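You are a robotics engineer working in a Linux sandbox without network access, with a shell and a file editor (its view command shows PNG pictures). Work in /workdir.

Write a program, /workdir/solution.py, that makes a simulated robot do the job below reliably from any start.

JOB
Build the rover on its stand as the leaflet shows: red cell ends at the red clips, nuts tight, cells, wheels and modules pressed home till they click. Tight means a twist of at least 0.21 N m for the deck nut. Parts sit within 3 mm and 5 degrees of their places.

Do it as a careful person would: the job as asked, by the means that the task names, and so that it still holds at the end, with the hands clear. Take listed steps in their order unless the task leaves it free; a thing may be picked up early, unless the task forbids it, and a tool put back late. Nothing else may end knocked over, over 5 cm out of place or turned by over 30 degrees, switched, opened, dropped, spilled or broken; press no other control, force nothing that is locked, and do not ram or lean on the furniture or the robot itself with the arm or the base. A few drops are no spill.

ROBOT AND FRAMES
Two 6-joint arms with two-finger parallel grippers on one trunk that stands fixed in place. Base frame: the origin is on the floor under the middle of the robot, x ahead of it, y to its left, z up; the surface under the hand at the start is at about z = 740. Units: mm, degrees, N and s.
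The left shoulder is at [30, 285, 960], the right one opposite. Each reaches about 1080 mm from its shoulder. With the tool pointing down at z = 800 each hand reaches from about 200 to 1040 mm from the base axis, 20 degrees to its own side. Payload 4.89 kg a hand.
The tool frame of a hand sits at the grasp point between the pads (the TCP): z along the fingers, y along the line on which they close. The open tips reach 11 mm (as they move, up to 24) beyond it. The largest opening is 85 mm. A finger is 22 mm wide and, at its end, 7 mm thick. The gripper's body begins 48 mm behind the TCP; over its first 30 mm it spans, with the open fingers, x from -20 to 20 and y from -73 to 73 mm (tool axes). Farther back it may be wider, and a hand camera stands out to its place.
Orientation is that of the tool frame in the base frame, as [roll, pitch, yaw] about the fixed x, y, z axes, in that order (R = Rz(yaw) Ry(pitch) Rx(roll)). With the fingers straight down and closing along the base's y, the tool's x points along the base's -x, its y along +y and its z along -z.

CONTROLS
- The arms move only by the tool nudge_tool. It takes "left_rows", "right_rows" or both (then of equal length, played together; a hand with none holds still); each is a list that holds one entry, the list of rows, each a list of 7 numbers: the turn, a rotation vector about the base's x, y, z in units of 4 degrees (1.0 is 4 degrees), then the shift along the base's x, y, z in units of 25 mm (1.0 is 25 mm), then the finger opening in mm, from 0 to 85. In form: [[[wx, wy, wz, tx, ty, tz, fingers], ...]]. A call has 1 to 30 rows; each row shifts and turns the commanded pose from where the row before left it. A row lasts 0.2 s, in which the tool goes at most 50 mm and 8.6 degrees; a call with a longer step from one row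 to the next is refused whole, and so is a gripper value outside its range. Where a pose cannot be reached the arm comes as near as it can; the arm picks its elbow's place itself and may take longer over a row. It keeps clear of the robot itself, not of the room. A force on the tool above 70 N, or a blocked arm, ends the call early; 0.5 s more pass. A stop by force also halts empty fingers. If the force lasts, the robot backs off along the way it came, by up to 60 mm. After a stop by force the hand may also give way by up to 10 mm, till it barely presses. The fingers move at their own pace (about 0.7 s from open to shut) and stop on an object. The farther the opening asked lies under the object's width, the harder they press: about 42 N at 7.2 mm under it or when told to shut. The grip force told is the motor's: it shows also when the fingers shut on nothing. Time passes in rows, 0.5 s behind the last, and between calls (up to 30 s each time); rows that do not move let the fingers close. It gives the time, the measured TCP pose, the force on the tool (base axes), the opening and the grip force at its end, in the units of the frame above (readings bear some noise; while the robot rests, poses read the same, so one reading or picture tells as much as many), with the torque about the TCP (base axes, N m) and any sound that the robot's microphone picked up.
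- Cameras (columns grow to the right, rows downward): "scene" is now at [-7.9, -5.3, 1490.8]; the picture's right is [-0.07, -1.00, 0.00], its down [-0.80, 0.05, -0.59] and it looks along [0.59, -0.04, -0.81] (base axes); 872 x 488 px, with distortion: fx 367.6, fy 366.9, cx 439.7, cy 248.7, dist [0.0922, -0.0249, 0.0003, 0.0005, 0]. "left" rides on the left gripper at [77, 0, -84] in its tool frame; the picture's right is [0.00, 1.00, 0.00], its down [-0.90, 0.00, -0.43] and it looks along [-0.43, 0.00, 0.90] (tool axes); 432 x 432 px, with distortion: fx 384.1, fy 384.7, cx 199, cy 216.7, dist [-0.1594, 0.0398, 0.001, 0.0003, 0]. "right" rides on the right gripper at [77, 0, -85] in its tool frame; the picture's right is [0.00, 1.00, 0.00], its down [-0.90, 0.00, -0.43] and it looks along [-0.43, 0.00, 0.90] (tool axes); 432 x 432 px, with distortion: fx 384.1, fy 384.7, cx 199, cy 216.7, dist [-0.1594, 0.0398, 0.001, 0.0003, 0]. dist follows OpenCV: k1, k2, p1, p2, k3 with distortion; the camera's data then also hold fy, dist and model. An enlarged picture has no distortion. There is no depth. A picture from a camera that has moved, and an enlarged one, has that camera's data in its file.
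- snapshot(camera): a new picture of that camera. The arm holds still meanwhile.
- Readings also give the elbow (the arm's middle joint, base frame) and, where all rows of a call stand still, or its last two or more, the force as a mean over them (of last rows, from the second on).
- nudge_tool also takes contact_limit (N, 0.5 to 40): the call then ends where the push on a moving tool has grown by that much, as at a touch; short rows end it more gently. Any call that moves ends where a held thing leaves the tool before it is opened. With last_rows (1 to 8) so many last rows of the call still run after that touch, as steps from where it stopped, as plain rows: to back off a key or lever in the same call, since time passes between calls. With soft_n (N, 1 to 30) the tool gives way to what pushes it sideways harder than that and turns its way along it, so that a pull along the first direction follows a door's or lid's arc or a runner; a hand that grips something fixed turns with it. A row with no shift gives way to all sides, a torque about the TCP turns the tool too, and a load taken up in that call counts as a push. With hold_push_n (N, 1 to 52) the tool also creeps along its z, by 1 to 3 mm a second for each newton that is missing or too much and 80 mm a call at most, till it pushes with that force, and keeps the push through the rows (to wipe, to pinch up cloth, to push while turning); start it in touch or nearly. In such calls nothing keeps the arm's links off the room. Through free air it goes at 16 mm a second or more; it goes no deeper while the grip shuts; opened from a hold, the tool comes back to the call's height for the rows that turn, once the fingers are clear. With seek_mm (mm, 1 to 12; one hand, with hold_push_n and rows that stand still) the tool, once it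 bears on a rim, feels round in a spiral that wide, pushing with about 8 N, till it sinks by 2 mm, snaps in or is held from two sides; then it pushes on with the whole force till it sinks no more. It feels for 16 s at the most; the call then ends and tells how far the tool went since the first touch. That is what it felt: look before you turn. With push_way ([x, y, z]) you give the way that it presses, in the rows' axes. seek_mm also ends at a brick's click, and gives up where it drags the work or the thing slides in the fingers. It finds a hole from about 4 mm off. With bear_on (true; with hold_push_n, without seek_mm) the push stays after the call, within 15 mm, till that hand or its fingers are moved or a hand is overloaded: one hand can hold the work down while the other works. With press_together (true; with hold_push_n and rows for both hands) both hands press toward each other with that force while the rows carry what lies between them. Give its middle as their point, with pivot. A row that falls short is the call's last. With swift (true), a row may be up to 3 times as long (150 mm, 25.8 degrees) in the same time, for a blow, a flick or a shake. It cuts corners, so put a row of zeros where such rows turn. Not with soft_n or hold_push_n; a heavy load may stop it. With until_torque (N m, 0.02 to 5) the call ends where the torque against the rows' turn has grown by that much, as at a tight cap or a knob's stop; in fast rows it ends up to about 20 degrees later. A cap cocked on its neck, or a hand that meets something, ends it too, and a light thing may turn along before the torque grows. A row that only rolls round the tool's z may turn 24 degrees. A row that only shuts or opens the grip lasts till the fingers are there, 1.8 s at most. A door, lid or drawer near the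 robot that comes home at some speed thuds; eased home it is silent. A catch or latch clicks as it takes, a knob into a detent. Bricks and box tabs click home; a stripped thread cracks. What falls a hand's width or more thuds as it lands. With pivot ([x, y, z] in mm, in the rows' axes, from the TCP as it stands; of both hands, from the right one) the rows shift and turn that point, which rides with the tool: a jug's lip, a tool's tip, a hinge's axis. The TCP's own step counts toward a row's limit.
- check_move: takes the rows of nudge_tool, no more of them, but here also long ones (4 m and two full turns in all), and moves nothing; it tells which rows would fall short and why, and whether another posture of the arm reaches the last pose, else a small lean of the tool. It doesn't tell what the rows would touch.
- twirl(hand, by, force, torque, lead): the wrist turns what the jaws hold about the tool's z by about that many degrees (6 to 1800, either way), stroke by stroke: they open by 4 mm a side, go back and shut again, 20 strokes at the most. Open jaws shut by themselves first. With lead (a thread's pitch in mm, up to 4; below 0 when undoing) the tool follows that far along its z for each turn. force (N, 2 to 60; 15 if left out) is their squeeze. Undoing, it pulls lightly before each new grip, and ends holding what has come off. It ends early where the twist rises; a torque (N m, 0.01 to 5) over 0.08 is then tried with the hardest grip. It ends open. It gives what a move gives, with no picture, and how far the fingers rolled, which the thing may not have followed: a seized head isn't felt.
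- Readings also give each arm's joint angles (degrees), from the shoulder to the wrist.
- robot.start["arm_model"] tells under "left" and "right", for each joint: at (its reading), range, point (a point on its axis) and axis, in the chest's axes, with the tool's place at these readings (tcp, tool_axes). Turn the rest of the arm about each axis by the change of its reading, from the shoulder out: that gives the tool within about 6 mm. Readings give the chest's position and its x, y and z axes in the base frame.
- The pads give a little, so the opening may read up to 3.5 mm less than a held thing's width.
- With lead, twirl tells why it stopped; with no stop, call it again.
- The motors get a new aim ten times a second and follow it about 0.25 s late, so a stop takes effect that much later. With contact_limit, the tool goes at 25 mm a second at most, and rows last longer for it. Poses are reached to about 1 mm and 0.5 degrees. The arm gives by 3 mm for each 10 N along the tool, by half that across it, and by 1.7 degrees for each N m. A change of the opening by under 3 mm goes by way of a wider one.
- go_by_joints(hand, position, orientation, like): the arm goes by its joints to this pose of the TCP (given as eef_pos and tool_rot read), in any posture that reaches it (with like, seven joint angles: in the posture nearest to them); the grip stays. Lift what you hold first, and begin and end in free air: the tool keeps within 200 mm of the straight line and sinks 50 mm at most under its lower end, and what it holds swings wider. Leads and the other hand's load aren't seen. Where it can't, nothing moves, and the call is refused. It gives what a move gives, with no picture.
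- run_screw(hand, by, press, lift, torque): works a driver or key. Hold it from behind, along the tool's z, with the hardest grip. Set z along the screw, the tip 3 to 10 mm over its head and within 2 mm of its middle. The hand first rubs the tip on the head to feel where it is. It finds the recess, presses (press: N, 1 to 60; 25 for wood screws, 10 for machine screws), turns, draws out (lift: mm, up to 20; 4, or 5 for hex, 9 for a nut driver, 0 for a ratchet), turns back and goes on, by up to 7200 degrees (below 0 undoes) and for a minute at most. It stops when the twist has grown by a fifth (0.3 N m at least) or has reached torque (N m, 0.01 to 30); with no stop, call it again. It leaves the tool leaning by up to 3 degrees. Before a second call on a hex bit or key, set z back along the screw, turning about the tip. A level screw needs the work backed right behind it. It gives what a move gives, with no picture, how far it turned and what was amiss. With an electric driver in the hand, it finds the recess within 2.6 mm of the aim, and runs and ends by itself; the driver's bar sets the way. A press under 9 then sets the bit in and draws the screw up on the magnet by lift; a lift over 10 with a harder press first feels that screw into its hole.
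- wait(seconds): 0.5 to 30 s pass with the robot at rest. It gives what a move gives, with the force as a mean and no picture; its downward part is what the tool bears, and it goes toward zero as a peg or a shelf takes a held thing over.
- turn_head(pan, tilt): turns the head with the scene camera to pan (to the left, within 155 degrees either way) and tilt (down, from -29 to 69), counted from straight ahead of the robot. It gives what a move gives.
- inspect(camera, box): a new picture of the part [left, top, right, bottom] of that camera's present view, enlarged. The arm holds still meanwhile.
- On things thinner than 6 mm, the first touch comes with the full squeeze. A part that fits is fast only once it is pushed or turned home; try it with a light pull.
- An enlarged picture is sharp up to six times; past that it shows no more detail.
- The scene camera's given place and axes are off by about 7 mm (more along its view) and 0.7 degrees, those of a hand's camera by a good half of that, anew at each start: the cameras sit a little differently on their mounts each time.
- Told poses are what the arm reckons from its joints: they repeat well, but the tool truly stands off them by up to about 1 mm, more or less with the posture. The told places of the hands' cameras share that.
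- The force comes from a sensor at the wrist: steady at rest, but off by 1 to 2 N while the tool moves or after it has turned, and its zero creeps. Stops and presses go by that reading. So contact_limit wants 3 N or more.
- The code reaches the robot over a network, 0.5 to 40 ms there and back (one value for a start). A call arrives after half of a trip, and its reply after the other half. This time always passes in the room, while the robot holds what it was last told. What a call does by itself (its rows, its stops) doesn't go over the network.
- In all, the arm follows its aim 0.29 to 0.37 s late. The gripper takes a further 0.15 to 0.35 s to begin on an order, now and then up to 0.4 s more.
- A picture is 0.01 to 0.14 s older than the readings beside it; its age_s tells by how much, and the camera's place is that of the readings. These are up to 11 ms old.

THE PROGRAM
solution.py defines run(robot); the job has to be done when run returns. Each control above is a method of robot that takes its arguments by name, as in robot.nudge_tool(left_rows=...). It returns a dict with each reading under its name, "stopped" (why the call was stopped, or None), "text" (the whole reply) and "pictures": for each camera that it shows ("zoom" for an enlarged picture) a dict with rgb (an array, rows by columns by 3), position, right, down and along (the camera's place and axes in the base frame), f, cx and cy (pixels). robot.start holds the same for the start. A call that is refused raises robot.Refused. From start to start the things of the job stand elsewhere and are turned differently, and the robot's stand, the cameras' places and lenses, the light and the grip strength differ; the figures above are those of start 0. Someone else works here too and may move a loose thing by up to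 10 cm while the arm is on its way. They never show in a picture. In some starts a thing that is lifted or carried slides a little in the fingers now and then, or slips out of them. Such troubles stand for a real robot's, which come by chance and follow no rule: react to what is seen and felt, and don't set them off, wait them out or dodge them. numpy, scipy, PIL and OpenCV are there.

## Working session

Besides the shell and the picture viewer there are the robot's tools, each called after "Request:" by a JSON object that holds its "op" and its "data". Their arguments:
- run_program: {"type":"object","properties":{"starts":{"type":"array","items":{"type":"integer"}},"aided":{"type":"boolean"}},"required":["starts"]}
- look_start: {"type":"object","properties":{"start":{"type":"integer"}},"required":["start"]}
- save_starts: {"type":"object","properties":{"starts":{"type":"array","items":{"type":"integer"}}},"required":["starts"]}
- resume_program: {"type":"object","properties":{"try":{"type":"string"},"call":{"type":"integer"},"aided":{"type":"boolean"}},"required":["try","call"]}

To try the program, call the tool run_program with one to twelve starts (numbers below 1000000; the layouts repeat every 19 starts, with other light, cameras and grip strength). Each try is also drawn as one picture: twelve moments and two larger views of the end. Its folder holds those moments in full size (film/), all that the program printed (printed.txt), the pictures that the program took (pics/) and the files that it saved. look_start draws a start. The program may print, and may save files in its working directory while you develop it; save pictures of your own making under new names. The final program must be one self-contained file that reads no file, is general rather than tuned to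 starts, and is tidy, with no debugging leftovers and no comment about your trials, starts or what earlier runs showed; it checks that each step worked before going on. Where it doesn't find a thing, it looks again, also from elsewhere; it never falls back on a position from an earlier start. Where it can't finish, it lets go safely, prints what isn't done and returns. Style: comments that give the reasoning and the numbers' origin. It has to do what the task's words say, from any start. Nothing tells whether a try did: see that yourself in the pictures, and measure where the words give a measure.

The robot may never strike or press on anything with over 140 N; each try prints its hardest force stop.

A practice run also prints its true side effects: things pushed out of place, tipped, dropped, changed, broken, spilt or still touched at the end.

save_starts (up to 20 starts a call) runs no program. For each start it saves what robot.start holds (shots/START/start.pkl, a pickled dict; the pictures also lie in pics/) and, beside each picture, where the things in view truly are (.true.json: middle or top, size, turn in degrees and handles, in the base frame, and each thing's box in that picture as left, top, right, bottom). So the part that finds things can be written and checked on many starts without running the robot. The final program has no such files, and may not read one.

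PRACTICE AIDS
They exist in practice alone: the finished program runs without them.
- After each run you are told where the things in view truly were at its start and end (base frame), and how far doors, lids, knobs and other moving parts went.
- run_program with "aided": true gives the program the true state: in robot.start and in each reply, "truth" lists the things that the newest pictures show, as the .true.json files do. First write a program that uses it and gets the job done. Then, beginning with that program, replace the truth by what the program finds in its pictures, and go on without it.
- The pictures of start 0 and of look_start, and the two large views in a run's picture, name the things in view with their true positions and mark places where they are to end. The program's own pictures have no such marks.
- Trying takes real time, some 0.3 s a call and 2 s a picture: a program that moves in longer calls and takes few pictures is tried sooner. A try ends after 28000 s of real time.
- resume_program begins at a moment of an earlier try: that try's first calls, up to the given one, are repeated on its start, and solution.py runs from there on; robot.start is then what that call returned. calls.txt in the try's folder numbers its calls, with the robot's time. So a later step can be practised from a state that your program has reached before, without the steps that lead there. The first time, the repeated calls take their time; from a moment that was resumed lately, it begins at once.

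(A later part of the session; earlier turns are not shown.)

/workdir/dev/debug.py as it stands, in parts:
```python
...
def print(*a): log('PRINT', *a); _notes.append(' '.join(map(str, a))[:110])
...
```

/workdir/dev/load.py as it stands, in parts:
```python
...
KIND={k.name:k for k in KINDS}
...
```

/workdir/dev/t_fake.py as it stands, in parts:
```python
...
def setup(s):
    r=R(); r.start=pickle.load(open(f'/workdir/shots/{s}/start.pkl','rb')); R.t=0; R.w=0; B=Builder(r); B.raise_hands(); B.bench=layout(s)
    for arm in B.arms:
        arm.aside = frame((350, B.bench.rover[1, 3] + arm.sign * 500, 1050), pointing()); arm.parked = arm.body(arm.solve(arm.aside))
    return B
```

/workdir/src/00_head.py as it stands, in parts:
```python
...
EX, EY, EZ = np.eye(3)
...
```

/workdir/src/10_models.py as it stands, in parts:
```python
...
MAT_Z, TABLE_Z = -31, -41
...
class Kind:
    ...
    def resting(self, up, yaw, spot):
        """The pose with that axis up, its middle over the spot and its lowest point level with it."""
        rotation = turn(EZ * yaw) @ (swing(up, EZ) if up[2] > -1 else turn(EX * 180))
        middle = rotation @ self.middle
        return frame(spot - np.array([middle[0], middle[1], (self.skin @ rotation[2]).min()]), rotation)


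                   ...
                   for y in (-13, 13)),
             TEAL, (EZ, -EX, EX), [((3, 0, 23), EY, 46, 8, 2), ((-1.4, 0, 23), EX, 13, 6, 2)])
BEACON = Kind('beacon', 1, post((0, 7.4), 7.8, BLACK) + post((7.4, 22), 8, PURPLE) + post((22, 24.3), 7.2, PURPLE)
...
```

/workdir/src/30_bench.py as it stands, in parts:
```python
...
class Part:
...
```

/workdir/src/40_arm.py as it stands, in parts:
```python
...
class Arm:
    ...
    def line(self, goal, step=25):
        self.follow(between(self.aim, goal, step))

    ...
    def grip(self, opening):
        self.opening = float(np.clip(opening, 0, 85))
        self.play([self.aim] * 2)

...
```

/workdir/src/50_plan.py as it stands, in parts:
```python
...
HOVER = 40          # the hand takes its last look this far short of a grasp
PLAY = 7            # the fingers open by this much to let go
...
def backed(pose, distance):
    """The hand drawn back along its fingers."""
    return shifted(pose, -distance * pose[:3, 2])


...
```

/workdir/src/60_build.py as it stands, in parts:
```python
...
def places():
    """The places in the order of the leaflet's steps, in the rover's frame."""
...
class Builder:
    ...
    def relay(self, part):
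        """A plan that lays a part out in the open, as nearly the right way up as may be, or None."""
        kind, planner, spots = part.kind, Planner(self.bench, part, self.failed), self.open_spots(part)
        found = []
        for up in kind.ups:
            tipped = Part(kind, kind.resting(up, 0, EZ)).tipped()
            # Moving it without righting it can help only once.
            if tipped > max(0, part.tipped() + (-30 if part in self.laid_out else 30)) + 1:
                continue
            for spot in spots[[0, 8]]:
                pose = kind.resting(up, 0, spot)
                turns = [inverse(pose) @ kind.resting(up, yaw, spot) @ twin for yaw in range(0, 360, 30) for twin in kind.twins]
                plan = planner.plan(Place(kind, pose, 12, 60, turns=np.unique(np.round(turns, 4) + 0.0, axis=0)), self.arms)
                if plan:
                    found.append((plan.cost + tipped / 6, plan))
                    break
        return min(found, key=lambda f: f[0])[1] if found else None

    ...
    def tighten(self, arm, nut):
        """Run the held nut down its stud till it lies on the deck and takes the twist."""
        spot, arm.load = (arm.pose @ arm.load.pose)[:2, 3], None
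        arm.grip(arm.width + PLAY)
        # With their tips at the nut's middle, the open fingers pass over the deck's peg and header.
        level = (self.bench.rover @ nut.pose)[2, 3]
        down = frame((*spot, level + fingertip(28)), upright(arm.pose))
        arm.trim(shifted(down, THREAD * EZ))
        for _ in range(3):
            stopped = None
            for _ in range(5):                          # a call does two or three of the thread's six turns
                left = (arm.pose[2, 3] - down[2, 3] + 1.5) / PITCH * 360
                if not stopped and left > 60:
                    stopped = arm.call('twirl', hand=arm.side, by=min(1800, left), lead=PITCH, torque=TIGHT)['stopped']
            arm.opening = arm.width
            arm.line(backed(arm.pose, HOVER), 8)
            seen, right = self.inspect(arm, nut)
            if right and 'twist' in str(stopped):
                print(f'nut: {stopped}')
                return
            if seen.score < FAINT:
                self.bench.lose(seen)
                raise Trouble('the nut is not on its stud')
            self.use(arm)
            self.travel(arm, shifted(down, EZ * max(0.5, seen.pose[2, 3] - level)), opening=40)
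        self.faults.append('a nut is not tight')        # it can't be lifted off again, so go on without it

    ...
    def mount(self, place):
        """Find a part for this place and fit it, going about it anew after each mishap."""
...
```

```bash
cd /workdir; sed -n '/^class Outline/,$p' src/20_vision.py; cat tmp/t_odd.py; nproc
```

```text
class Outline:
    """The colour borders that a solid should show in a view, and where the picture has them.

    shift is how far (pixels, along normals) each border really lies from where it is expected,
    weight how clear it is, and slope the change of shift per mm that its point moves.
    """

    def __init__(self, view, solid, reach, others=None):
        scale = view.scale(solid.poses[:, :3, 3].mean(0))
        points, tangents, pieces = solid.edges(view.eye, max(1.0, 4 / scale))
        pixels = view.project(points)
        along = unit(view.project(points + 0.1 * tangents) - pixels)
        normals = np.stack([-along[:, 1], along[:, 0]], 1)
        keep = view.inside(pixels, 3)
        scene = sum(s for s in (solid, others, view.hands) if s is not None)
        distance = np.linalg.norm(points - view.eye, axis=1)
        keep[keep] = scene.cast(view.eye, view.rays(pixels[keep]))[0] > distance[keep] - 0.6
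        points, pixels, normals, along, pieces = (a[keep] for a in (points, pixels, normals, along, pieces))
        hits = [scene.cast(view.eye, view.rays(pixels + side * 0.3 * scale * normals))[1] for side in (-1, 1)]
        paints = [np.where(hit < 0, NOTHING, scene.paints[hit]) for hit in hits]
        keep = (((hits[0] == pieces) | (hits[1] == pieces)) & (paints[0] != paints[1])
                & (np.minimum(*paints) < METAL))
        if view.hands is not None:                      # stay well off the fingers' outline
            for side in (-1, 1):
                beside = view.rays(pixels + side * (1.0 * scale + 2) * normals)
                keep &= view.hands.cast(view.eye, beside)[1] < 0
        self.points, self.pixels, self.normals = (a[keep] for a in (points, pixels, normals))
        self.paints, self.scale = [p[keep] for p in paints], scale
        self.slope = np.stack([((view.project(self.points + 0.1 * axis) - self.pixels) * self.normals).sum(1) / 0.1
                               for axis in np.eye(3)], 1)
        self.shift = self.weight = np.zeros(0)
        if keep.any():
            self.search(view, along[keep], max(2.5, reach * scale))

    def search(self, view, along, reach):
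        side = 3                                        # the colours are read this many pixels off
        steps = np.arange(-int(reach) - side - 1, int(reach) + side + 2)
        line = self.pixels[:, None] + steps[None, :, None] * self.normals[:, None]
        colours = sum(sample(view.image, line + k * along[:, None]) for k in (-1.3, 0, 1.3)) / 3
        strength = np.linalg.norm(np.gradient(colours, axis=1), axis=2) / view.level
        fits = np.ones_like(strength)
        for paint in np.unique(self.paints):
            if paint < METAL:
                passing = sample(view.passing(paint), line)
                like = sample(view.likeness(paint), line) * (0.3 + 0.7 * sample(view.telling(paint), line))
                for sign, paints in zip((-1, 1), self.paints):
                    own, across = np.roll(passing, -sign * side, 1), np.roll(like, sign * side, 1)
                    fits[paints == paint] *= ((0.08 + 0.92 * own) * (1 - 0.6 * across))[paints == paint]
        peak = (strength >= np.roll(strength, 1, 1)) & (strength > np.roll(strength, -1, 1)) & (np.abs(steps) <= reach)
        clear = peak * np.sqrt(fits) * strength / (strength + 0.06)
        best = (clear * np.exp(-0.7 * (steps / reach) ** 2)).argmax(1).clip(1, len(steps) - 2)
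        rows = np.arange(len(best))
        before, top, after = (strength[rows, best + k] for k in (-1, 0, 1))
        self.shift = steps[best] + np.clip(0.5 * (after - before) / np.maximum(2 * top - before - after, 1e-6), -1, 1)
        self.weight = clear[rows, best] * view.inside(self.pixels + self.shift[:, None] * self.normals, 2)

    def equations(self, pose, reach):
        """Weighted rows of "a twist of that pose moves each border to where it is seen"."""
        local, slope = apply(inverse(pose), self.points), self.slope @ pose[:3, :3]
        jacobian = np.hstack([np.radians(np.cross(local, slope)), slope])
        # Single borders are good to about 0.3 pixels or 0.1 mm, but neighbours err alike.
        error = 3 * np.hypot(0.3, 0.1 * self.scale)
        weight = self.weight / np.sqrt(1 + (self.shift / max(0.6, 0.4 * reach * self.scale)) ** 2) / error
        return jacobian * weight[:, None], self.shift * weight

    def agreement(self):
        """How much of the expected outline is there, from 0 to about 0.8."""
        return self.weight * np.exp(-0.5 * (self.shift / np.hypot(0.9, 0.3 * self.scale)) ** 2)


def fit(views, solid, pose, spread, reaches=(4, 2.5, 1.5, 1, 0.7), others=None):
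    """Move a solid from a guessed pose onto its outline in the views; give the pose and the match.

    spread is how far the guess may be off (turns, then shifts, in the pose's own axes) or a
    6 x 6 matrix that takes a twist to its size in such units.
    """
    guess, stiffness = pose, np.diag(1 / np.array(spread, float)) if np.ndim(spread) == 1 else spread
    for reach in reaches:
        outlines = [Outline(view, solid.at(pose), reach, others) for view in views]
        rows = [o.equations(pose, reach) for o in outlines] + [(stiffness, stiffness @ twist_between(pose, guess))]
        pose = twisted(pose, np.linalg.lstsq(*(np.concatenate(r) for r in zip(*rows)), rcond=None)[0])
    seen = np.concatenate([Outline(view, solid.at(pose), reaches[-1], others).agreement() for view in views])
    return pose, float(seen.sum() / (len(seen) + 5))


def patch(view, point, radius, fineness):
    """A square grid of pixels round a point, with so many to the mm."""
    count = int(radius * fineness)
    steps = np.arange(-count, count + 1) * view.scale(point) / fineness
    return view.project(point) + np.stack(np.meshgrid(steps, steps), -1)


def in_sight(view, pixels, distance, others):
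    """Which of these pixels are in the picture, with nothing known nearer than that distance."""
    free = view.inside(pixels)
    for solid in (others, view.hands):
        if solid is not None and len(solid):
            depth = solid.cast(view.eye, view.rays(pixels).reshape(-1, 3))[0].reshape(free.shape)
            free &= depth > distance
    return free


def drawn(view, solid, pixels):
    """The paint and the distance of the solid in each of these pixels."""
    rays = view.rays(pixels).reshape(-1, 3)
    depth, piece = solid.cast(view.eye, rays)
    paints = np.where(piece < 0, NOTHING, solid.paints[piece])
    metal = np.flatnonzero(paints == METAL)             # it looks white where it mirrors the ceiling
    paints[metal[solid.distances(view.eye + rays[metal] * depth[metal, None] + EZ).min(0) > 0.7]] = WHITE
    return paints.reshape(pixels.shape[:2]), depth.reshape(pixels.shape[:2])


def rim(paints, width):
    """A band of that many pixels round what is drawn, one pixel off it."""
    inside = np.uint8(paints != NOTHING)
    return cv2.dilate(inside, np.ones((2 * width + 3,) * 2)) > cv2.dilate(inside, np.ones((3, 3)))


def shown(view, kind, pose, others):
    """The share of a part at that pose that the view would show."""
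    pixels = patch(view, apply(pose, kind.middle), kind.radius, 12 / kind.radius)
    paints, depth = drawn(view, kind.solid.at(pose), pixels)
    return (in_sight(view, pixels, depth - 1, others) & (paints != NOTHING)).sum() / max(1, (paints != NOTHING).sum())


def colour_match(view, kind, pose, others):
    """From 0 to 1: each paint is where it should be, and the key paint ends where the part does."""
    middle = apply(pose, kind.middle)
    pixels = patch(view, middle, kind.radius + 5, min(1.5, 60 / kind.radius))
    paints, depth = drawn(view, kind.solid.at(pose), pixels)
    free = in_sight(view, pixels, np.where(paints == NOTHING, np.linalg.norm(middle - view.eye), depth - 1), others)
    due = np.array([(paints == p) & free for p in kind.paints])
    if due.sum() < 0.15 * (paints != NOTHING).sum():
        return 0.0
    met = due * np.array([sample(view.passing(p), pixels) for p in kind.paints])
    # A paint that shows where another should is as wrong as one that is missing.
    stray = ~due * (due - met).sum(0) * np.array([sample(view.likeness(p), pixels) for p in kind.paints])
    areas = (due + stray).sum((1, 2))
    shares = np.sqrt(areas)                             # small paints count for more than their area
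    found = (met.sum((1, 2)) / np.maximum(areas, 1)) @ shares / shares.sum()
    telling = sample(view.telling(kind.key), pixels)
    found *= ramp(telling[due.any(0)].mean(), -0.1, 0.3)    # only its lit third or so stands out from the table
    beyond = (sample(view.likeness(kind.key), pixels) * (0.3 + 0.7 * telling))[rim(paints, 3) & free]
    return float(found * (1 - (0.4 if kind.key == BLACK else 0.8) * beyond.sum() / (len(beyond) + 1)))


def guesses(view, kind, spot, slack, others):
    """Resting poses within slack of a spot on the floor that suit the colours best."""
    fineness = min(0.9, 28 / kind.radius)
    point = spot + EZ * min(kind.radius, 12)
    wide, narrow = (patch(view, point, kind.radius + 7 + extra, fineness) for extra in (slack, 0))
    free = in_sight(view, wide, np.linalg.norm(point - view.eye) + 10, others)
    blur = 0.3 * view.scale(point) / fineness
    size, places = (fft.next_fast_len(len(wide), True),) * 2, len(wide) - len(narrow) + 1
    telling = {p: sample(view.telling(p), wide) * free for p in kind.paints}
    seen = {p: sample(cv2.GaussianBlur(view.likeness(p), (0, 0), blur), wide) * telling[p] for p in kind.paints}
    shade = sample(cv2.GaussianBlur(view.hsv[..., 2], (0, 0), blur), wide) / view.level
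    borders = ramp(np.hypot(*np.gradient(shade)), 0.01, 0.06) * free
    # A paint counts for a pose where it is seen and against it where not.  The key paint counts
    # against it on the rim, and a change of shade for it on the borders between its paints.
    spectra = fft.rfft2(np.float32([2 * seen[p] - 0.8 * telling[p] for p in seen]
                                   + [-0.5 * seen[kind.key], borders - cv2.GaussianBlur(borders, (0, 0), 3)]), size)
    found, usual = [], 0
    for up in kind.ups:
        is_round = kind.axis is not None and abs(up @ kind.axis) > 0.5
        best = []
        for yaw in [0] if is_round else np.arange(0, 360, 6 if kind.radius > 60 else 15):
            pose = kind.resting(up, yaw, spot)
            paints = drawn(view, kind.solid.at(pose), narrow)[0]
            lines = cv2.morphologyEx(np.uint8(paints), cv2.MORPH_GRADIENT, cv2.getStructuringElement(cv2.MORPH_CROSS, (3, 3)))
            stencils = fft.rfft2(np.float32([paints == p for p in seen] + [rim(paints, 2), lines > 0]), size)
            score = fft.irfft2((spectra * stencils.conj()).sum(0), size)[:places, :places]
            row, column = np.array(np.unravel_index(score.argmax(), score.shape)) + len(narrow) // 2
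            best.append((score.max(), yaw, shifted(pose, view.on_level(wide[row, column], point[2]) - point)))
        first = max(best, key=lambda b: b[0])
        # A part that is nearly alike from both ends needs the opposite heading tried as well.
        back = [b for b in best if abs((b[1] - first[1]) % 360 - 180) < 40 and kind.ends_differ]
        found += [first] + ([max(back, key=lambda b: b[0])] if back else [])
        usual = usual or len(found)
    # The usual way up is always tried, and so are the three best of the others.
    found[usual:] = sorted(found[usual:], key=lambda b: -b[0])[:3]
    return [pose for top, _, pose in found if top > max(0, 0.6 * max(b[0] for b in found))]


def stiffness_of(pose, kind, spread):
    """The matrix for fit from a spread given in the axes that the pose is given in."""
    own = np.zeros((6, 6))
    own[:3, :3] = own[3:, 3:] = pose[:3, :3]
    stiffness = own / np.array(spread)[:, None]
    return stiffness if kind.axis is None else np.vstack([stiffness, np.r_[kind.axis, 0, 0, 0]])


def resting_spread(pose, kind, tilt, lift):
    """For a part that lies on something: tilt and lift say how firmly."""
    return stiffness_of(pose, kind, (tilt, tilt, 10, 6, 6, lift))


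def settle(views, kind, pose, others, spread, reaches=(4, 2.5, 1.5, 1, 0.7)):
    """Fit a part in the views; give its pose and a score that is about 0.3 to 0.7 if it is there."""
    pose, edges = fit(views, kind.solid, pose, spread, reaches, others)
    colours = [c for c in (colour_match(view, kind, pose, others) for view in views) if c > 0]
    return pose, edges * float(np.mean(colours or [0]))


def blobs(view, kind, others):
    """The pixels round which there is most of the kind's key paint, not counting known things."""
    shrink = 0.4 / view.fineness()
    like = view.likeness(kind.key) * view.telling(kind.key)
    if kind.key == WHITE:
        like = like + view.oddness() * (1 - view.over_mat)
    like = cv2.resize(like, None, None, shrink, shrink, cv2.INTER_AREA)
    pixels = (np.stack(np.meshgrid(*map(np.arange, like.shape[::-1])), -1) + 0.5) / shrink - 0.5
    some = like > 0.1
    if some.any() and others:                           # a part may have dropped on the plate or the deck
        behind = drawn(view, others + view.hands, pixels[some][None])[0][0]
        like[some] *= np.isin(behind, (NOTHING, BLUE, ORANGE)) & (behind != kind.key)
    size = 0.4 * min(0.5 * kind.radius, 22)
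    peaks = cv2.GaussianBlur(like, (0, 0), size) - 0.8 * cv2.GaussianBlur(like, (0, 0), 3 * size)
    top = (peaks == cv2.dilate(peaks, np.ones((2 * int(size) + 3,) * 2))) & (peaks > 0.025)
    return pixels[top][np.argsort(-peaks[top])]
exec(open('/workdir/dev/load.py').read())
def truth_spacer(D):
    for d in D:
        for t in d['truth'] or []:
            if 'spacer' in t['name'] and t['centre'][2]<752: return np.array(t['centre'],float)
def share(self,lo,hi,colour):
    value = cv2.GaussianBlur(self.image if colour else self.hsv[..., 2:], (0, 0), 0.7*self.fineness()).reshape(*self.size[::-1],-1)/self.level
    reach=int(22*self.fineness()); padded=np.pad(value,((reach,reach),(reach,reach),(0,0)),'edge'); tot=0
    for angle in np.radians(np.arange(0,360,15)):
        row, column = (reach + round(reach * part) for part in (np.sin(angle), np.cos(angle)))
        tot=tot+ramp(np.abs(padded[row:, column:][:self.size[1], :self.size[0]] - value).max(2),hi,lo)/24
    return np.float32(ramp(tot,0.35,0.15))
rows=[]
for run,i in (('013_start55',1),('013_start52',1),('013_start52',17),('011_start27',1),('013_start40',18),('011_start21',1)):
    D=views_of(run); c=truth_spacer(D); v=view_of(D[i]); v.set_mat(MAT.at(bench_from(D[max(i,14)]).rover)); px=patch(v,c,45,1.9)
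    g=lambda m: np.uint8(np.repeat(sample(np.float32(m),px)[...,None],3,2)*255)
    rows.append(np.vstack([sample(v.raw,px),g(v.likeness(WHITE)),g(v.oddness()),g(share(v,.02,.06,0)*v.likeness(WHITE)),g(share(v,.02,.06,1)*v.likeness(WHITE))]))
cv2.imwrite('tmp/v.png',np.hstack(rows)[...,::-1])
2
```

```bash
cd /workdir; cat > tmp/t_ups.py <<'EOF'
import sys
args=sys.argv[1:]; sys.argv=['x']; __name__='lib'
exec(open('/workdir/dev/t_fake.py').read())
V=True
for name in args:
    kind=KIND[name]
    for up in (EZ,EX,-EX,EY,-EY,-EZ):
        if any(np.allclose(t[:3,:3]@up,u) for t in kind.twins for u in done) if up is not EZ else (done:=[]): continue
        done.append(up)
        B=setup(0); P=places(); k=[i for i,p in enumerate(P) if p.kind is kind][0]
        B.bench.fitted=[Part(p.kind,p.pose) for p in P[:k]]
        B.bench.loose=[Part(kind,kind.resting(up,35,B.bench.rover[:3,3]+(-60,170,MAT_Z)))]
        print(name,'up',up,'listed' if any(np.allclose(t[:3,:3]@up,u) for t in kind.twins for u in kind.ups) else 'NOT LISTED'); t=time.time()
        try: B.mount(P[k]); print('   OK %.0fs'%(time.time()-t))
        except Trouble as e: print('   FAIL',e,'%.0fs'%(time.time()-t))
EOF
export OMP_NUM_THREADS=1; (timeout 500 python3 tmp/t_ups.py 'line sensor' sonar beacon motor > tmp/a.txt 2>&1 &) ; timeout 500 python3 tmp/t_ups.py controller deck nut spacer wheel cell > tmp/b.txt 2>&1; sleep 20; cat tmp/a.txt tmp/b.txt | uniq -c | cut -c1-170
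```

```text
      1 line sensor up [0. 0. 1.] listed
      1   line sensor cost 3.6 left w56 o72 lean 0/0 yaw 35/0 slide [0. 0. 0.] at [-60. 170. -25.] tip 0
      1    OK 1s
      1 line sensor up [1. 0. 0.] listed
      1   line sensor RELAY cost 3.6 left w56 o72 lean 0/0 yaw 35/0 slide [0. 0. 0.] at [-60. 170. -23.] tip 90
      7 line sensor: there is no way to grasp the line sensor
      1    FAIL no line sensor could be fitted 4s
      1 line sensor up [-1. -0. -0.] listed
      1   line sensor RELAY cost 3.6 left w56 o72 lean 0/0 yaw 35/0 slide [0. 0. 0.] at [-60. 170. -23.] tip 90
      7 line sensor: there is no way to grasp the line sensor
      1    FAIL no line sensor could be fitted 4s
      1 line sensor up [0. 1. 0.] NOT LISTED
      1   line sensor RELAY cost 19.3 left w16 o32 lean 45/45 yaw 125/0 slide [0. 0. 0.] at [-60. 170.  -3.] tip 90
      1   line sensor cost 3.6 left w56 o72 lean 0/0 yaw -90/0 slide [0. 0. 0.] at [-140.  120.  -25.] tip 0
      1    OK 5s
      1 line sensor up [-0. -1. -0.] NOT LISTED
      1   line sensor RELAY cost 17.5 left w16 o32 lean 45/45 yaw -55/0 slide [0. 0. 0.] at [-60. 170.  -3.] tip 90
      1   line sensor cost 3.6 left w56 o72 lean 0/0 yaw 90/0 slide [0. 0. 0.] at [-140.  120.  -25.] tip 0
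      1    OK 3s
      1 line sensor up [-0. -0. -1.] listed
      1   line sensor RELAY cost 3.6 left w56 o72 lean 0/0 yaw 35/0 slide [0. 0. 0.] at [-60. 170. -25.] tip 180
      7 line sensor: there is no way to grasp the line sensor
      1    FAIL no line sensor could be fitted 6s
      1 sonar up [0. 0. 1.] listed
      1   sonar cost 3.6 left w46 o62 lean 0/0 yaw 35/0 slide [0. 0. 0.] at [-60. 170. -14.] tip 0
      1    OK 1s
      1 sonar up [1. 0. 0.] listed
      1   sonar RELAY cost 16.2 left w46 o62 lean 30/60 yaw 35/0 slide [0. 0. 0.] at [-60. 170. -23.] tip 90
      1   sonar cost 2.8 left w46 o62 lean 0/0 yaw 0/0 slide [0. 0. 0.] at [-140.  260.  -14.] tip 0
      1    OK 3s
      1 sonar up [-1. -0. -0.] listed
      1   sonar RELAY cost 7.2 left w46 o62 lean 0/0 yaw 35/0 slide [0. 0. 0.] at [-60. 170. -23.] tip 90
      7 sonar: there is no way to grasp the sonar
      1    FAIL no sonar could be fitted 3s
      1 sonar up [0. 1. 0.] NOT LISTED
      1   sonar RELAY cost 16.9 left w13 o29 lean 30/60 yaw 125/0 slide [0. 0. 0.] at [-60. 170.  -8.] tip 90
      1   sonar cost 3.1 left w46 o62 lean 0/0 yaw -90/0 slide [0. 0. 0.] at [-140.  240.  -14.] tip 0
      1    OK 5s
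      1 sonar up [-0. -1. -0.] NOT LISTED
      1   sonar RELAY cost 15.4 left w13 o29 lean 45/45 yaw -55/0 slide [0. 0. 0.] at [-60. 170.  -8.] tip 90
      1   sonar cost 3.1 left w46 o62 lean 0/0 yaw 90/0 slide [0. 0. 0.] at [-140.  240.  -14.] tip 0
      1    OK 3s
      1 sonar up [-0. -0. -1.] NOT LISTED
      1   sonar RELAY cost 17.8 left w46 o62 lean 45/45 yaw -145/0 slide [0. 0. 0.] at [-60. 170. -14.] tip 180
      7 sonar: there is no way to grasp the sonar
      1    FAIL no sonar could be fitted 12s
      1 beacon up [0. 0. 1.] listed
      1   beacon cost 3.5 left w16 o32 lean 0/0 yaw 5/0 slide [0. 0. 0.] at [-60. 170. -18.] tip 0
      1    OK 2s
      1 beacon up [1. 0. 0.] listed
      1   beacon RELAY cost 4.5 left w16 o32 lean 0/0 yaw 35/0 slide [0. 0. 0.] at [-60. 170. -23.] tip 90
      1   beacon RELAY cost 22.1 left w16 o32 lean 60/30 yaw 180/0 slide [0. 0. 0.] at [-140.  120.  -23.] tip 90
      1   beacon cost 3.6 left w16 o32 lean 0/0 yaw 0/0 slide [0. 0. 0.] at [-60. 160. -18.] tip 0
      1    OK 6s
      1 beacon up [-0. -0. -1.] NOT LISTED
      1   beacon RELAY cost 19.8 left w16 o32 lean 30/60 yaw 5/30 slide [0. 0. 0.] at [-60. 170. -18.] tip 180
      1   beacon RELAY cost 22.0 left w16 o32 lean 60/30 yaw -150/0 slide [0. 0. 0.] at [-140.  120.  -23.] tip 90
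      1   beacon cost 3.6 left w16 o32 lean 0/0 yaw 0/0 slide [0. 0. 0.] at [-60. 160. -18.] tip 0
      1    OK 6s
      1 motor up [0. 0. 1.] listed
      1   motor cost 5.5 left w20 o36 lean 0/0 yaw -55/-90 slide [0. 0. 0.] at [-60. 170. -21.] tip 0
      1    OK 2s
      1 motor up [0. 1. 0.] listed
      1   motor RELAY cost 13.9 left w20 o36 lean 45/45 yaw 35/0 slide [0. 0. 0.] at [-60. 170.  -2.] tip 90
      1   motor cost 5.1 left w20 o36 lean 0/0 yaw 0/90 slide [0. 0. 0.] at [-140.  120.  -21.] tip 0
      1    OK 4s
      1 motor up [-0. -1. -0.] NOT LISTED
      1   motor RELAY cost 13.9 left w20 o36 lean 45/45 yaw 35/0 slide [0. 0. 0.] at [-60. 170.  -2.] tip 90
      1   motor cost 5.1 left w20 o36 lean 0/0 yaw 0/-90 slide [0. 0. 0.] at [-140.  120.  -21.] tip 0
      1    OK 4s
      1 controller up [0. 0. 1.] listed
      1   controller cost 3.6 left w44 o60 lean 0/0 yaw 35/0 slide [0. 0. 0.] at [-60. 170. -20.] tip 0
      1    OK 2s
      1 controller up [1. 0. 0.] NOT LISTED
      1   controller RELAY cost 13.9 left w44 o60 lean 45/45 yaw 35/0 slide [0. 0. 0.] at [-60. 170.  -3.] tip 90
      1   controller cost 3.4 left w44 o60 lean 0/0 yaw 0/0 slide [0. 0. 0.] at [-40. 280. -20.] tip 0
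      1    OK 3s
      1 controller up [-1. -0. -0.] NOT LISTED
      1   controller RELAY cost 14.2 left w44 o60 lean 45/45 yaw -145/0 slide [0. 0. 0.] at [-60. 170.  -3.] tip 90
      1   controller cost 4.1 left w44 o60 lean 0/0 yaw 0/180 slide [0. 0. 0.] at [-20. 280. -20.] tip 0
      1    OK 5s
      1 controller up [0. 1. 0.] listed
      1   controller RELAY cost 17.8 left w56 o72 lean 30/60 yaw 125/60 slide [0. 0. 0.] at [-60. 170.  -9.] tip 90
      1   controller cost 2.9 left w44 o60 lean 0/0 yaw -30/0 slide [0. 0. 0.] at [-120.  260.  -20.] tip 0
      1    OK 4s
      1 controller up [-0. -1. -0.] listed
      1   controller RELAY cost 16.3 left w56 o72 lean 45/45 yaw -55/0 slide [0. 0. 0.] at [-60. 170.  -9.] tip 90
      1   controller cost 3.2 left w44 o60 lean 0/0 yaw 90/0 slide [0. 0. 0.] at [-120.  260.  -20.] tip 0
      1    OK 3s
      1 controller up [-0. -0. -1.] listed
      1   controller RELAY cost 17.5 left w56 o72 lean 45/45 yaw -55/0 slide [0. 0. 0.] at [-60. 170. -20.] tip 180
      7 controller: there is no way to grasp the controller
      1    FAIL no controller could be fitted 9s
      1 deck up [0. 0. 1.] listed
      1   deck cost 6.3 left w54 o70 lean 0/0 yaw 35/0 slide [0. 0. 0.] at [-60. 170. -25.] tip 0
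      1    OK 2s
      1 deck up [1. 0. 0.] NOT LISTED
      8 deck: there is no way to grasp the deck
      1    FAIL no deck could be fitted 5s
      1 deck up [-1. -0. -0.] NOT LISTED
      8 deck: there is no way to grasp the deck
      1    FAIL no deck could be fitted 5s
      1 deck up [0. 1. 0.] NOT LISTED
      8 deck: there is no way to grasp the deck
      1    FAIL no deck could be fitted 3s
      1 deck up [-0. -1. -0.] NOT LISTED
      8 deck: there is no way to grasp the deck
      1    FAIL no deck could be fitted 4s
      1 deck up [-0. -0. -1.] NOT LISTED
      8 deck: there is no way to grasp the deck
      1    FAIL no deck could be fitted 3s
      1 nut up [0. 0. 1.] listed
      1   nut cost 3.5 left w28 o44 lean 0/0 yaw 5/0 slide [0. 0. 0.] at [-60. 170. -24.] tip 0
      1 nut: twist
      1    OK 2s
      1 nut up [1. 0. 0.] listed
      1   nut RELAY cost 3.6 left w28 o44 lean 0/0 yaw 35/0 slide [0. 0. 0.] at [-60. 170. -17.] tip 90
      1   nut RELAY cost 15.9 left w28 o44 lean 30/60 yaw 0/0 slide [0. 0. 0.] at [-140.  120.  -17.] tip 90
      1   nut cost 3.7 left w28 o44 lean 0/0 yaw 0/0 slide [0. 0. 0.] at [-40. 140. -24.] tip 0
      1 nut: twist
      1    OK 5s
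      1 spacer up [0. 0. 1.] listed
      1   spacer cost 5.5 left w16 o32 lean 0/0 yaw 5/0 slide [0. 0. 0.] at [-60. 170. -21.] tip 0
      1    OK 3s
      1 spacer up [1. 0. 0.] listed
      1   spacer cost 20.8 left w16 o32 lean 45/45 yaw 35/-90 slide [0. 0. 0.] at [-60. 170. -23.] tip 90
      1    OK 9s
      1 wheel up [0. 0. 1.] listed
      1   wheel cost 16.2 left w56 o72 lean 45/45 yaw 5/-90 slide [0. 0. 0.] at [-60. 170. -23.] tip 0
      1    OK 2s
      1 wheel up [1. 0. 0.] listed
      1   wheel cost 8.4 left w56 o72 lean 30/30 yaw 35/-90 slide [0. 0. 0.] at [-60. 170.  -3.] tip 90
      1    OK 2s
      1 cell up [0. 0. 1.] listed
      1   cell cost 4.0 left w18 o34 lean 0/0 yaw -55/-90 slide [0. 0. 0.] at [-60. 170. -22.] tip 0
      1    OK 2s
      1 cell up [0. 1. 0.] NOT LISTED
      1   cell RELAY cost 15.9 left w18 o34 lean 45/45 yaw 5/0 slide [0. 0. 0.] at [-60. 170.   2.] tip 90
      1   cell cost 3.6 left w18 o34 lean 0/0 yaw 0/90 slide [0. 0. 0.] at [-140.  120.  -22.] tip 0
      1    OK 3s
      1 cell up [-0. -1. -0.] NOT LISTED
      1   cell RELAY cost 15.9 left w18 o34 lean 45/45 yaw 5/0 slide [0. 0. 0.] at [-60. 170.   2.] tip 90
      1   cell cost 3.6 left w18 o34 lean 0/0 yaw 0/-90 slide [0. 0. 0.] at [-140.  120.  -22.] tip 0
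      1    OK 3s
```

```bash
cd /workdir; rm -rf tmp/src_019; cp -r src tmp/src_019
python3 - <<'EOF'
def sub(f, a, b):
    s = open(f).read(); assert s.count(a) == 1, (f, a, s.count(a)); open(f, 'w').write(s.replace(a, b))
sub('src/60_build.py', """            for spot in spots[[0, 8]]:
                pose""", """            # Slanting fingers may reach lower than a flat part, which then has to fall the last bit.
            for spot in [spot + drop * EZ for drop in (0, 5, 10) for spot in spots[[0, 8]]]:
                pose""")
sub('src/60_build.py', """            arm.opening = arm.width
            arm.line(backed(arm.pose, HOVER), 8)
            seen""", """            arm.grip(max(arm.width, 28 + PLAY))         # not every kind of stop leaves the fingers open
            arm.line(backed(arm.pose, HOVER), 8)
            seen""")
sub('src/10_models.py', "[((3, 0, 23), EY, 46, 8, 2),", "[((3, 0, 23), EY, 46, 8, -1),")
EOF
export OMP_NUM_THREADS=1; (timeout 500 python3 tmp/t_ups.py 'line sensor' > tmp/a.txt 2>&1 &) ; timeout 500 python3 tmp/t_ups.py sonar controller > tmp/b.txt 2>&1; sleep 2; cat tmp/a.txt tmp/b.txt | uniq -c | cut -c1-170; cat dev/debug.py dev/fast.py dev/lg.sh
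```

```text
      1 line sensor up [0. 0. 1.] listed
      1   line sensor cost 3.6 left w56 o72 lean 0/0 yaw 35/0 slide [0. 0. 0.] at [-60. 170. -25.] tip 0
      1    OK 1s
      1 line sensor up [1. 0. 0.] listed
      1   line sensor RELAY cost 16.8 left w56 o72 lean 30/60 yaw 35/30 slide [0. 0. 0.] at [-60. 170. -23.] tip 90
      1   line sensor cost 3.3 left w56 o72 lean 0/0 yaw 30/0 slide [0. 0. 0.] at [-140.  120.  -23.] tip 0
      1    OK 2s
      1 line sensor up [-1. -0. -0.] listed
      1   line sensor RELAY cost 17.3 left w56 o72 lean 30/60 yaw -145/30 slide [0. 0. 0.] at [-60. 170. -23.] tip 90
      1   line sensor cost 3.8 left w56 o72 lean 0/0 yaw -150/0 slide [0. 0. 0.] at [-140.  120.  -23.] tip 0
      1    OK 3s
      1 line sensor up [0. 1. 0.] NOT LISTED
      1   line sensor RELAY cost 19.3 left w16 o32 lean 45/45 yaw 125/0 slide [0. 0. 0.] at [-60. 170.  -3.] tip 90
      1   line sensor cost 3.6 left w56 o72 lean 0/0 yaw -90/0 slide [0. 0. 0.] at [-140.  120.  -25.] tip 0
      1    OK 3s
      1 line sensor up [-0. -1. -0.] NOT LISTED
      1   line sensor RELAY cost 17.5 left w16 o32 lean 45/45 yaw -55/0 slide [0. 0. 0.] at [-60. 170.  -3.] tip 90
      1   line sensor cost 3.6 left w56 o72 lean 0/0 yaw 90/0 slide [0. 0. 0.] at [-140.  120.  -25.] tip 0
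      1    OK 2s
      1 line sensor up [-0. -0. -1.] listed
      1   line sensor RELAY cost 17.2 left w56 o72 lean 45/45 yaw -145/0 slide [0. 0. 0.] at [-60. 170. -25.] tip 180
      1   line sensor RELAY cost 17.7 left w56 o72 lean 30/60 yaw 0/0 slide [0. 0. 0.] at [-140.  120.  -21.] tip 90
      1   line sensor cost 3.4 left w56 o72 lean 0/0 yaw 0/0 slide [0. 0. 0.] at [-60. 200. -25.] tip 0
      1    OK 4s
      1 sonar up [0. 0. 1.] listed
      1   sonar cost 3.6 left w46 o62 lean 0/0 yaw 35/0 slide [0. 0. 0.] at [-60. 170. -14.] tip 0
      1    OK 1s
      1 sonar up [1. 0. 0.] listed
      1   sonar RELAY cost 16.2 left w46 o62 lean 30/60 yaw 35/0 slide [0. 0. 0.] at [-60. 170. -23.] tip 90
      1   sonar cost 2.8 left w46 o62 lean 0/0 yaw 0/0 slide [0. 0. 0.] at [-140.  260.  -14.] tip 0
      1    OK 3s
      1 sonar up [-1. -0. -0.] listed
      1   sonar RELAY cost 20.8 left w46 o62 lean 45/45 yaw -145/0 slide [0. 0. 0.] at [-60. 170. -23.] tip 90
      1   sonar cost 3.4 left w46 o62 lean 0/0 yaw 0/180 slide [0. 0. 0.] at [-140.  260.  -14.] tip 0
      1    OK 4s
      1 sonar up [0. 1. 0.] NOT LISTED
      1   sonar RELAY cost 16.9 left w13 o29 lean 30/60 yaw 125/0 slide [0. 0. 0.] at [-60. 170.  -8.] tip 90
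      1   sonar cost 3.1 left w46 o62 lean 0/0 yaw -90/0 slide [0. 0. 0.] at [-140.  240.  -14.] tip 0
      1    OK 3s
      1 sonar up [-0. -1. -0.] NOT LISTED
      1   sonar RELAY cost 15.4 left w13 o29 lean 45/45 yaw -55/0 slide [0. 0. 0.] at [-60. 170.  -8.] tip 90
      1   sonar cost 3.1 left w46 o62 lean 0/0 yaw 90/0 slide [0. 0. 0.] at [-140.  240.  -14.] tip 0
      1    OK 3s
      1 sonar up [-0. -0. -1.] NOT LISTED
      1   sonar RELAY cost 17.8 left w46 o62 lean 45/45 yaw -145/0 slide [0. 0. 0.] at [-60. 170. -14.] tip 180
      7 sonar: there is no way to grasp the sonar
      1    FAIL no sonar could be fitted 15s
      1 controller up [0. 0. 1.] listed
      1   controller cost 3.6 left w44 o60 lean 0/0 yaw 35/0 slide [0. 0. 0.] at [-60. 170. -20.] tip 0
      1    OK 1s
      1 controller up [1. 0. 0.] NOT LISTED
      1   controller RELAY cost 13.9 left w44 o60 lean 45/45 yaw 35/0 slide [0. 0. 0.] at [-60. 170.  -3.] tip 90
      1   controller cost 3.4 left w44 o60 lean 0/0 yaw 0/0 slide [0. 0. 0.] at [-40. 280. -20.] tip 0
      1    OK 2s
      1 controller up [-1. -0. -0.] NOT LISTED
      1   controller RELAY cost 14.2 left w44 o60 lean 45/45 yaw -145/0 slide [0. 0. 0.] at [-60. 170.  -3.] tip 90
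      1   controller cost 4.1 left w44 o60 lean 0/0 yaw 0/180 slide [0. 0. 0.] at [-20. 280. -20.] tip 0
      1    OK 3s
      1 controller up [0. 1. 0.] listed
      1   controller RELAY cost 17.8 left w56 o72 lean 30/60 yaw 125/60 slide [0. 0. 0.] at [-60. 170.  -9.] tip 90
      1   controller cost 2.9 left w44 o60 lean 0/0 yaw -30/0 slide [0. 0. 0.] at [-120.  260.  -20.] tip 0
      1    OK 3s
      1 controller up [-0. -1. -0.] listed
      1   controller RELAY cost 16.3 left w56 o72 lean 45/45 yaw -55/0 slide [0. 0. 0.] at [-60. 170.  -9.] tip 90
      1   controller cost 3.2 left w44 o60 lean 0/0 yaw 90/0 slide [0. 0. 0.] at [-120.  260.  -20.] tip 0
      1    OK 2s
      1 controller up [-0. -0. -1.] listed
      1   controller RELAY cost 17.5 left w56 o72 lean 45/45 yaw -55/0 slide [0. 0. 0.] at [-60. 170. -20.] tip 180
      7 controller: there is no way to grasp the controller
      1    FAIL no controller could be fitted 11s


# ======================= development hooks (not part of the final program)
import pickle, time, traceback, sys
np.set_printoptions(precision=2, suppress=True, linewidth=200, legacy='1.25')
_B, _views, _t0, _calls, _truth, _print = [None], [], time.time(), [0], [None], print
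def log(*a):
    b = _B[0]
    _print(f'[{b.readings["time_s"]:.0f} {time.time()-_t0:.0f}s c{_calls[0]}]', *[round(x, 2) if isinstance(x, float) else x for x in a], flush=True)
_notes = []
def print(*a): log('PRINT', *a); _notes.append(' '.join(map(str, a))[:110])
def fmt(T): return f"{T[:3,3]} r{turn_vector(T[:3,:3])}"
def _extra(reply):
    return ' | '.join(x for x in reply['text'].split('\n') if x and not x.startswith(('left_','right_','chest','head','time_s','left j','right j','truth')))
_call = Arm.call
_goal = [None]
def call(self, control, **kw):
    r = _call(self, control, **kw); e = _extra(r)
    if e or r['stopped'] or 'hold_push_n' in kw:
        st = 'TOUCH' if 'as much as was asked' in str(r['stopped']) else str(r['stopped']).split('; the commanded')[0]
        off = '' if _goal[0] is None else f'off {self.pose[:3,3] - _goal[0][:3,3]}'
        log('   ', control[:5], *[f'{k[:4]}={v}' for k, v in kw.items() if 'rows' not in k and k not in ('push_way', 'hand')], off, 'F', self.force, 'w', self.width, st, '::', e.replace(str(r['stopped']), '')[:300])
    return r
Arm.call = call
def _snap():
    b = _B[0].bench
    return b and dict(rover=b.rover, leaflet=b.leaflet, loose=[(p.kind.name, p.pose, p.score) for p in b.loose], fitted=[(p.kind.name, p.pose) for p in b.fitted])
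def _keep(v, tag, **more):
    _views.append(dict(tag=tag, rgb=v.raw, told=v.told, pose=v.pose, f=v.f, centre=v.centre, before=_snap(), truth=_truth[0], **more))
    if tag == 'calibrate_hand' or len(_views) < 4: _views[-1]['view'] = v
    return v
_look = Arm.look
def look(self):
    return _keep(_look(self), sys._getframe(1).f_code.co_name, side=self.side, tool=self.pose, width=self.width, gains=self.gains, load=self.load and (self.load.kind.name, self.load.pose))
Arm.look = look
_zoom = Builder.zoom
Builder.zoom = lambda self, *a: _keep(_zoom(self, *a), 'scene', gains=self.scene_gains)
def _wrap(cls, name, show):
    f = getattr(cls, name)
    def g(self, *a, **k):
        pre = show(self, a, None, None); t = time.time()
        r = f(self, *a, **k); show(self, a, (r, time.time() - t), pre); return r
    setattr(cls, name, g)
def _m(self, a, r, pre):
    if r is None: return a[1].pose
    log(f'  v{len(_views)-1} measure', a[1].kind.name, r[0], a[1].score, 'at', apply(inverse(self.rover), a[1].middle()).round(1), 'moved', (a[1].middle() - apply(pre, a[1].kind.middle)).round(1), 'tipped', a[1].tipped())
    _views[-1].setdefault('fits', []).append((a[1].kind.name, a[1].pose))
_wrap(Bench, 'measure', _m)
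def _p(self, a, r, pre):
    if r is None: return
    P = r[0]; yaw = lambda T: round(np.degrees(np.arctan2(-T[1,0], -T[0,0])))
    log(f'  plan {self.part.kind.name} {r[1]:.1f}s', P and f'cost {P.cost:.1f} {P.arm.side} w{P.width} o{P.opening} lean {lean(P.pick):.0f}/{lean(P.put):.0f} yaw {yaw(P.pick)}/{yaw(P.put)} mid {apply(inverse(P.pick), self.part.middle()).round(0)} slide {P.slide.round(0)}')
_wrap(Planner, 'plan', _p)
def _s(self, a, r, pre):
    arm = a[0]
    if r is None: return arm.load.pose, self.bench.rover
    k = arm.load.kind
    log(f'  v{len(_views)-1} sight', k.name, 'w', arm.width, 'score', arm.load.score, 'load moved', (apply(arm.load.pose, k.middle) - apply(pre[0], k.middle)).round(2), 'turned', turn_vector(arm.load.pose[:3,:3] @ pre[0][:3,:3].T).round(1), 'rover', twist_between(pre[1], self.bench.rover)[2:5].round(2))
    _views[-1]['fits'] = [(k.name, arm.pose @ arm.load.pose)]; _views[-1]['rover'] = self.bench.rover
_wrap(Builder, 'sight', _s)
def _i(self, a, r, pre):
    _goal[0] = a[2] if r is None else None
    if r: log('  insert', a[1].kind.name, r[0], 'off', a[0].pose[:3,3] - a[2][:3,3])
_wrap(Builder, 'insert', _i)
def _c(self, a, r, pre):
    if r is None: return
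    seen, right = r[0]; t = twist_between(self.bench.rover @ a[1].pose, seen.pose)
    log(f'  v{len(_views)-1} inspect', seen.kind.name, right, seen.score, t.round(1)); _views[-1]['fits'] = [(seen.kind.name, seen.pose)]; _views[-1]['rover'] = self.bench.rover
_wrap(Builder, 'inspect', _c)
def _tr(self, a, r, pre):
    if r is None: return _calls[0]
    if _goal[0] is not None: log('    trim', _calls[0] - pre, 'calls, aim', a[0][:3,3] - _goal[0][:3,3], 'left', twist_between(a[0], self.pose))
_wrap(Arm, 'trim', _tr)
_wrap(Arm, 'probe', lambda self, a, r, pre: r and log('    probe aim', (a[0][:3,3] - _goal[0][:3,3]), 'short', r[0]))
_wrap(Builder, 'touch', lambda self, a, r, pre: r and log('  touch rise', r[0]))
_wrap(Builder, 'mount', lambda self, a, r, pre: r or log('====', a[0].kind.name))
_cal = calibrate
def calibrate(*a, **k):
    r = _cal(*a, **k); log('  calibrate', len(a[0]), fmt(r[0]), 'mount', fmt(r[1]), r[2]); return r
def _f(self, a, r, pre):
    if r is None: return len(self.loose)
    missing = [k.name for k in KINDS if self.missing(k)]
    if missing or self.loose[pre:]:
        log(f'  v{len(_views)-1} search {r[1]:.1f}s', *[f'{p.kind.name} {p.score:.2f}{apply(inverse(self.rover), p.middle()).round().astype(int)}' + ('T' if p.tipped() > 45 else '') for p in self.loose[pre:]], 'MISSING', missing)
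        _views[-1].setdefault('fits', []).extend((p.kind.name, p.pose) for p in self.loose[pre:])
_wrap(Bench, 'search', _f)
_init = Builder.__init__
def init(self, robot):
    class Counting:
        def __getattr__(s, name):
            x = getattr(robot, name)
            if not callable(x) or name == 'Refused': return x
            def f(**k):
                _calls[0] += 1; r = x(**k); _truth[0] = r.get('truth'); return r
            return f
    _B[0] = self; _init(self, Counting())
Builder.__init__ = init
_run = run
def run(robot):
    try:
        _run(robot)
        if _B[0].bench: _B[0].zoom(_B[0].bench.rover[:3, 3], (-125, 110), (-90, 90), (-20, 60))
    except Exception: traceback.print_exc(file=sys.stdout); _notes.append(traceback.format_exc()[-300:])
    for d in _views:
        if 'view' in d: d['pose'] = d.pop('view').pose
    pickle.dump(_views, open('views.pkl', 'wb'))
    log('end')
    _print(' ' * 3000); _print(*_notes[-8:], sep='\n')

# dev: no twirling
def _tighten(self, arm, nut): self.let_go(arm)
Builder.tighten = _tighten
#!/bin/sh
cat /workdir/runs/$1*/printed.txt | grep -v "^ *$" | sed "s/  */ /g"
```

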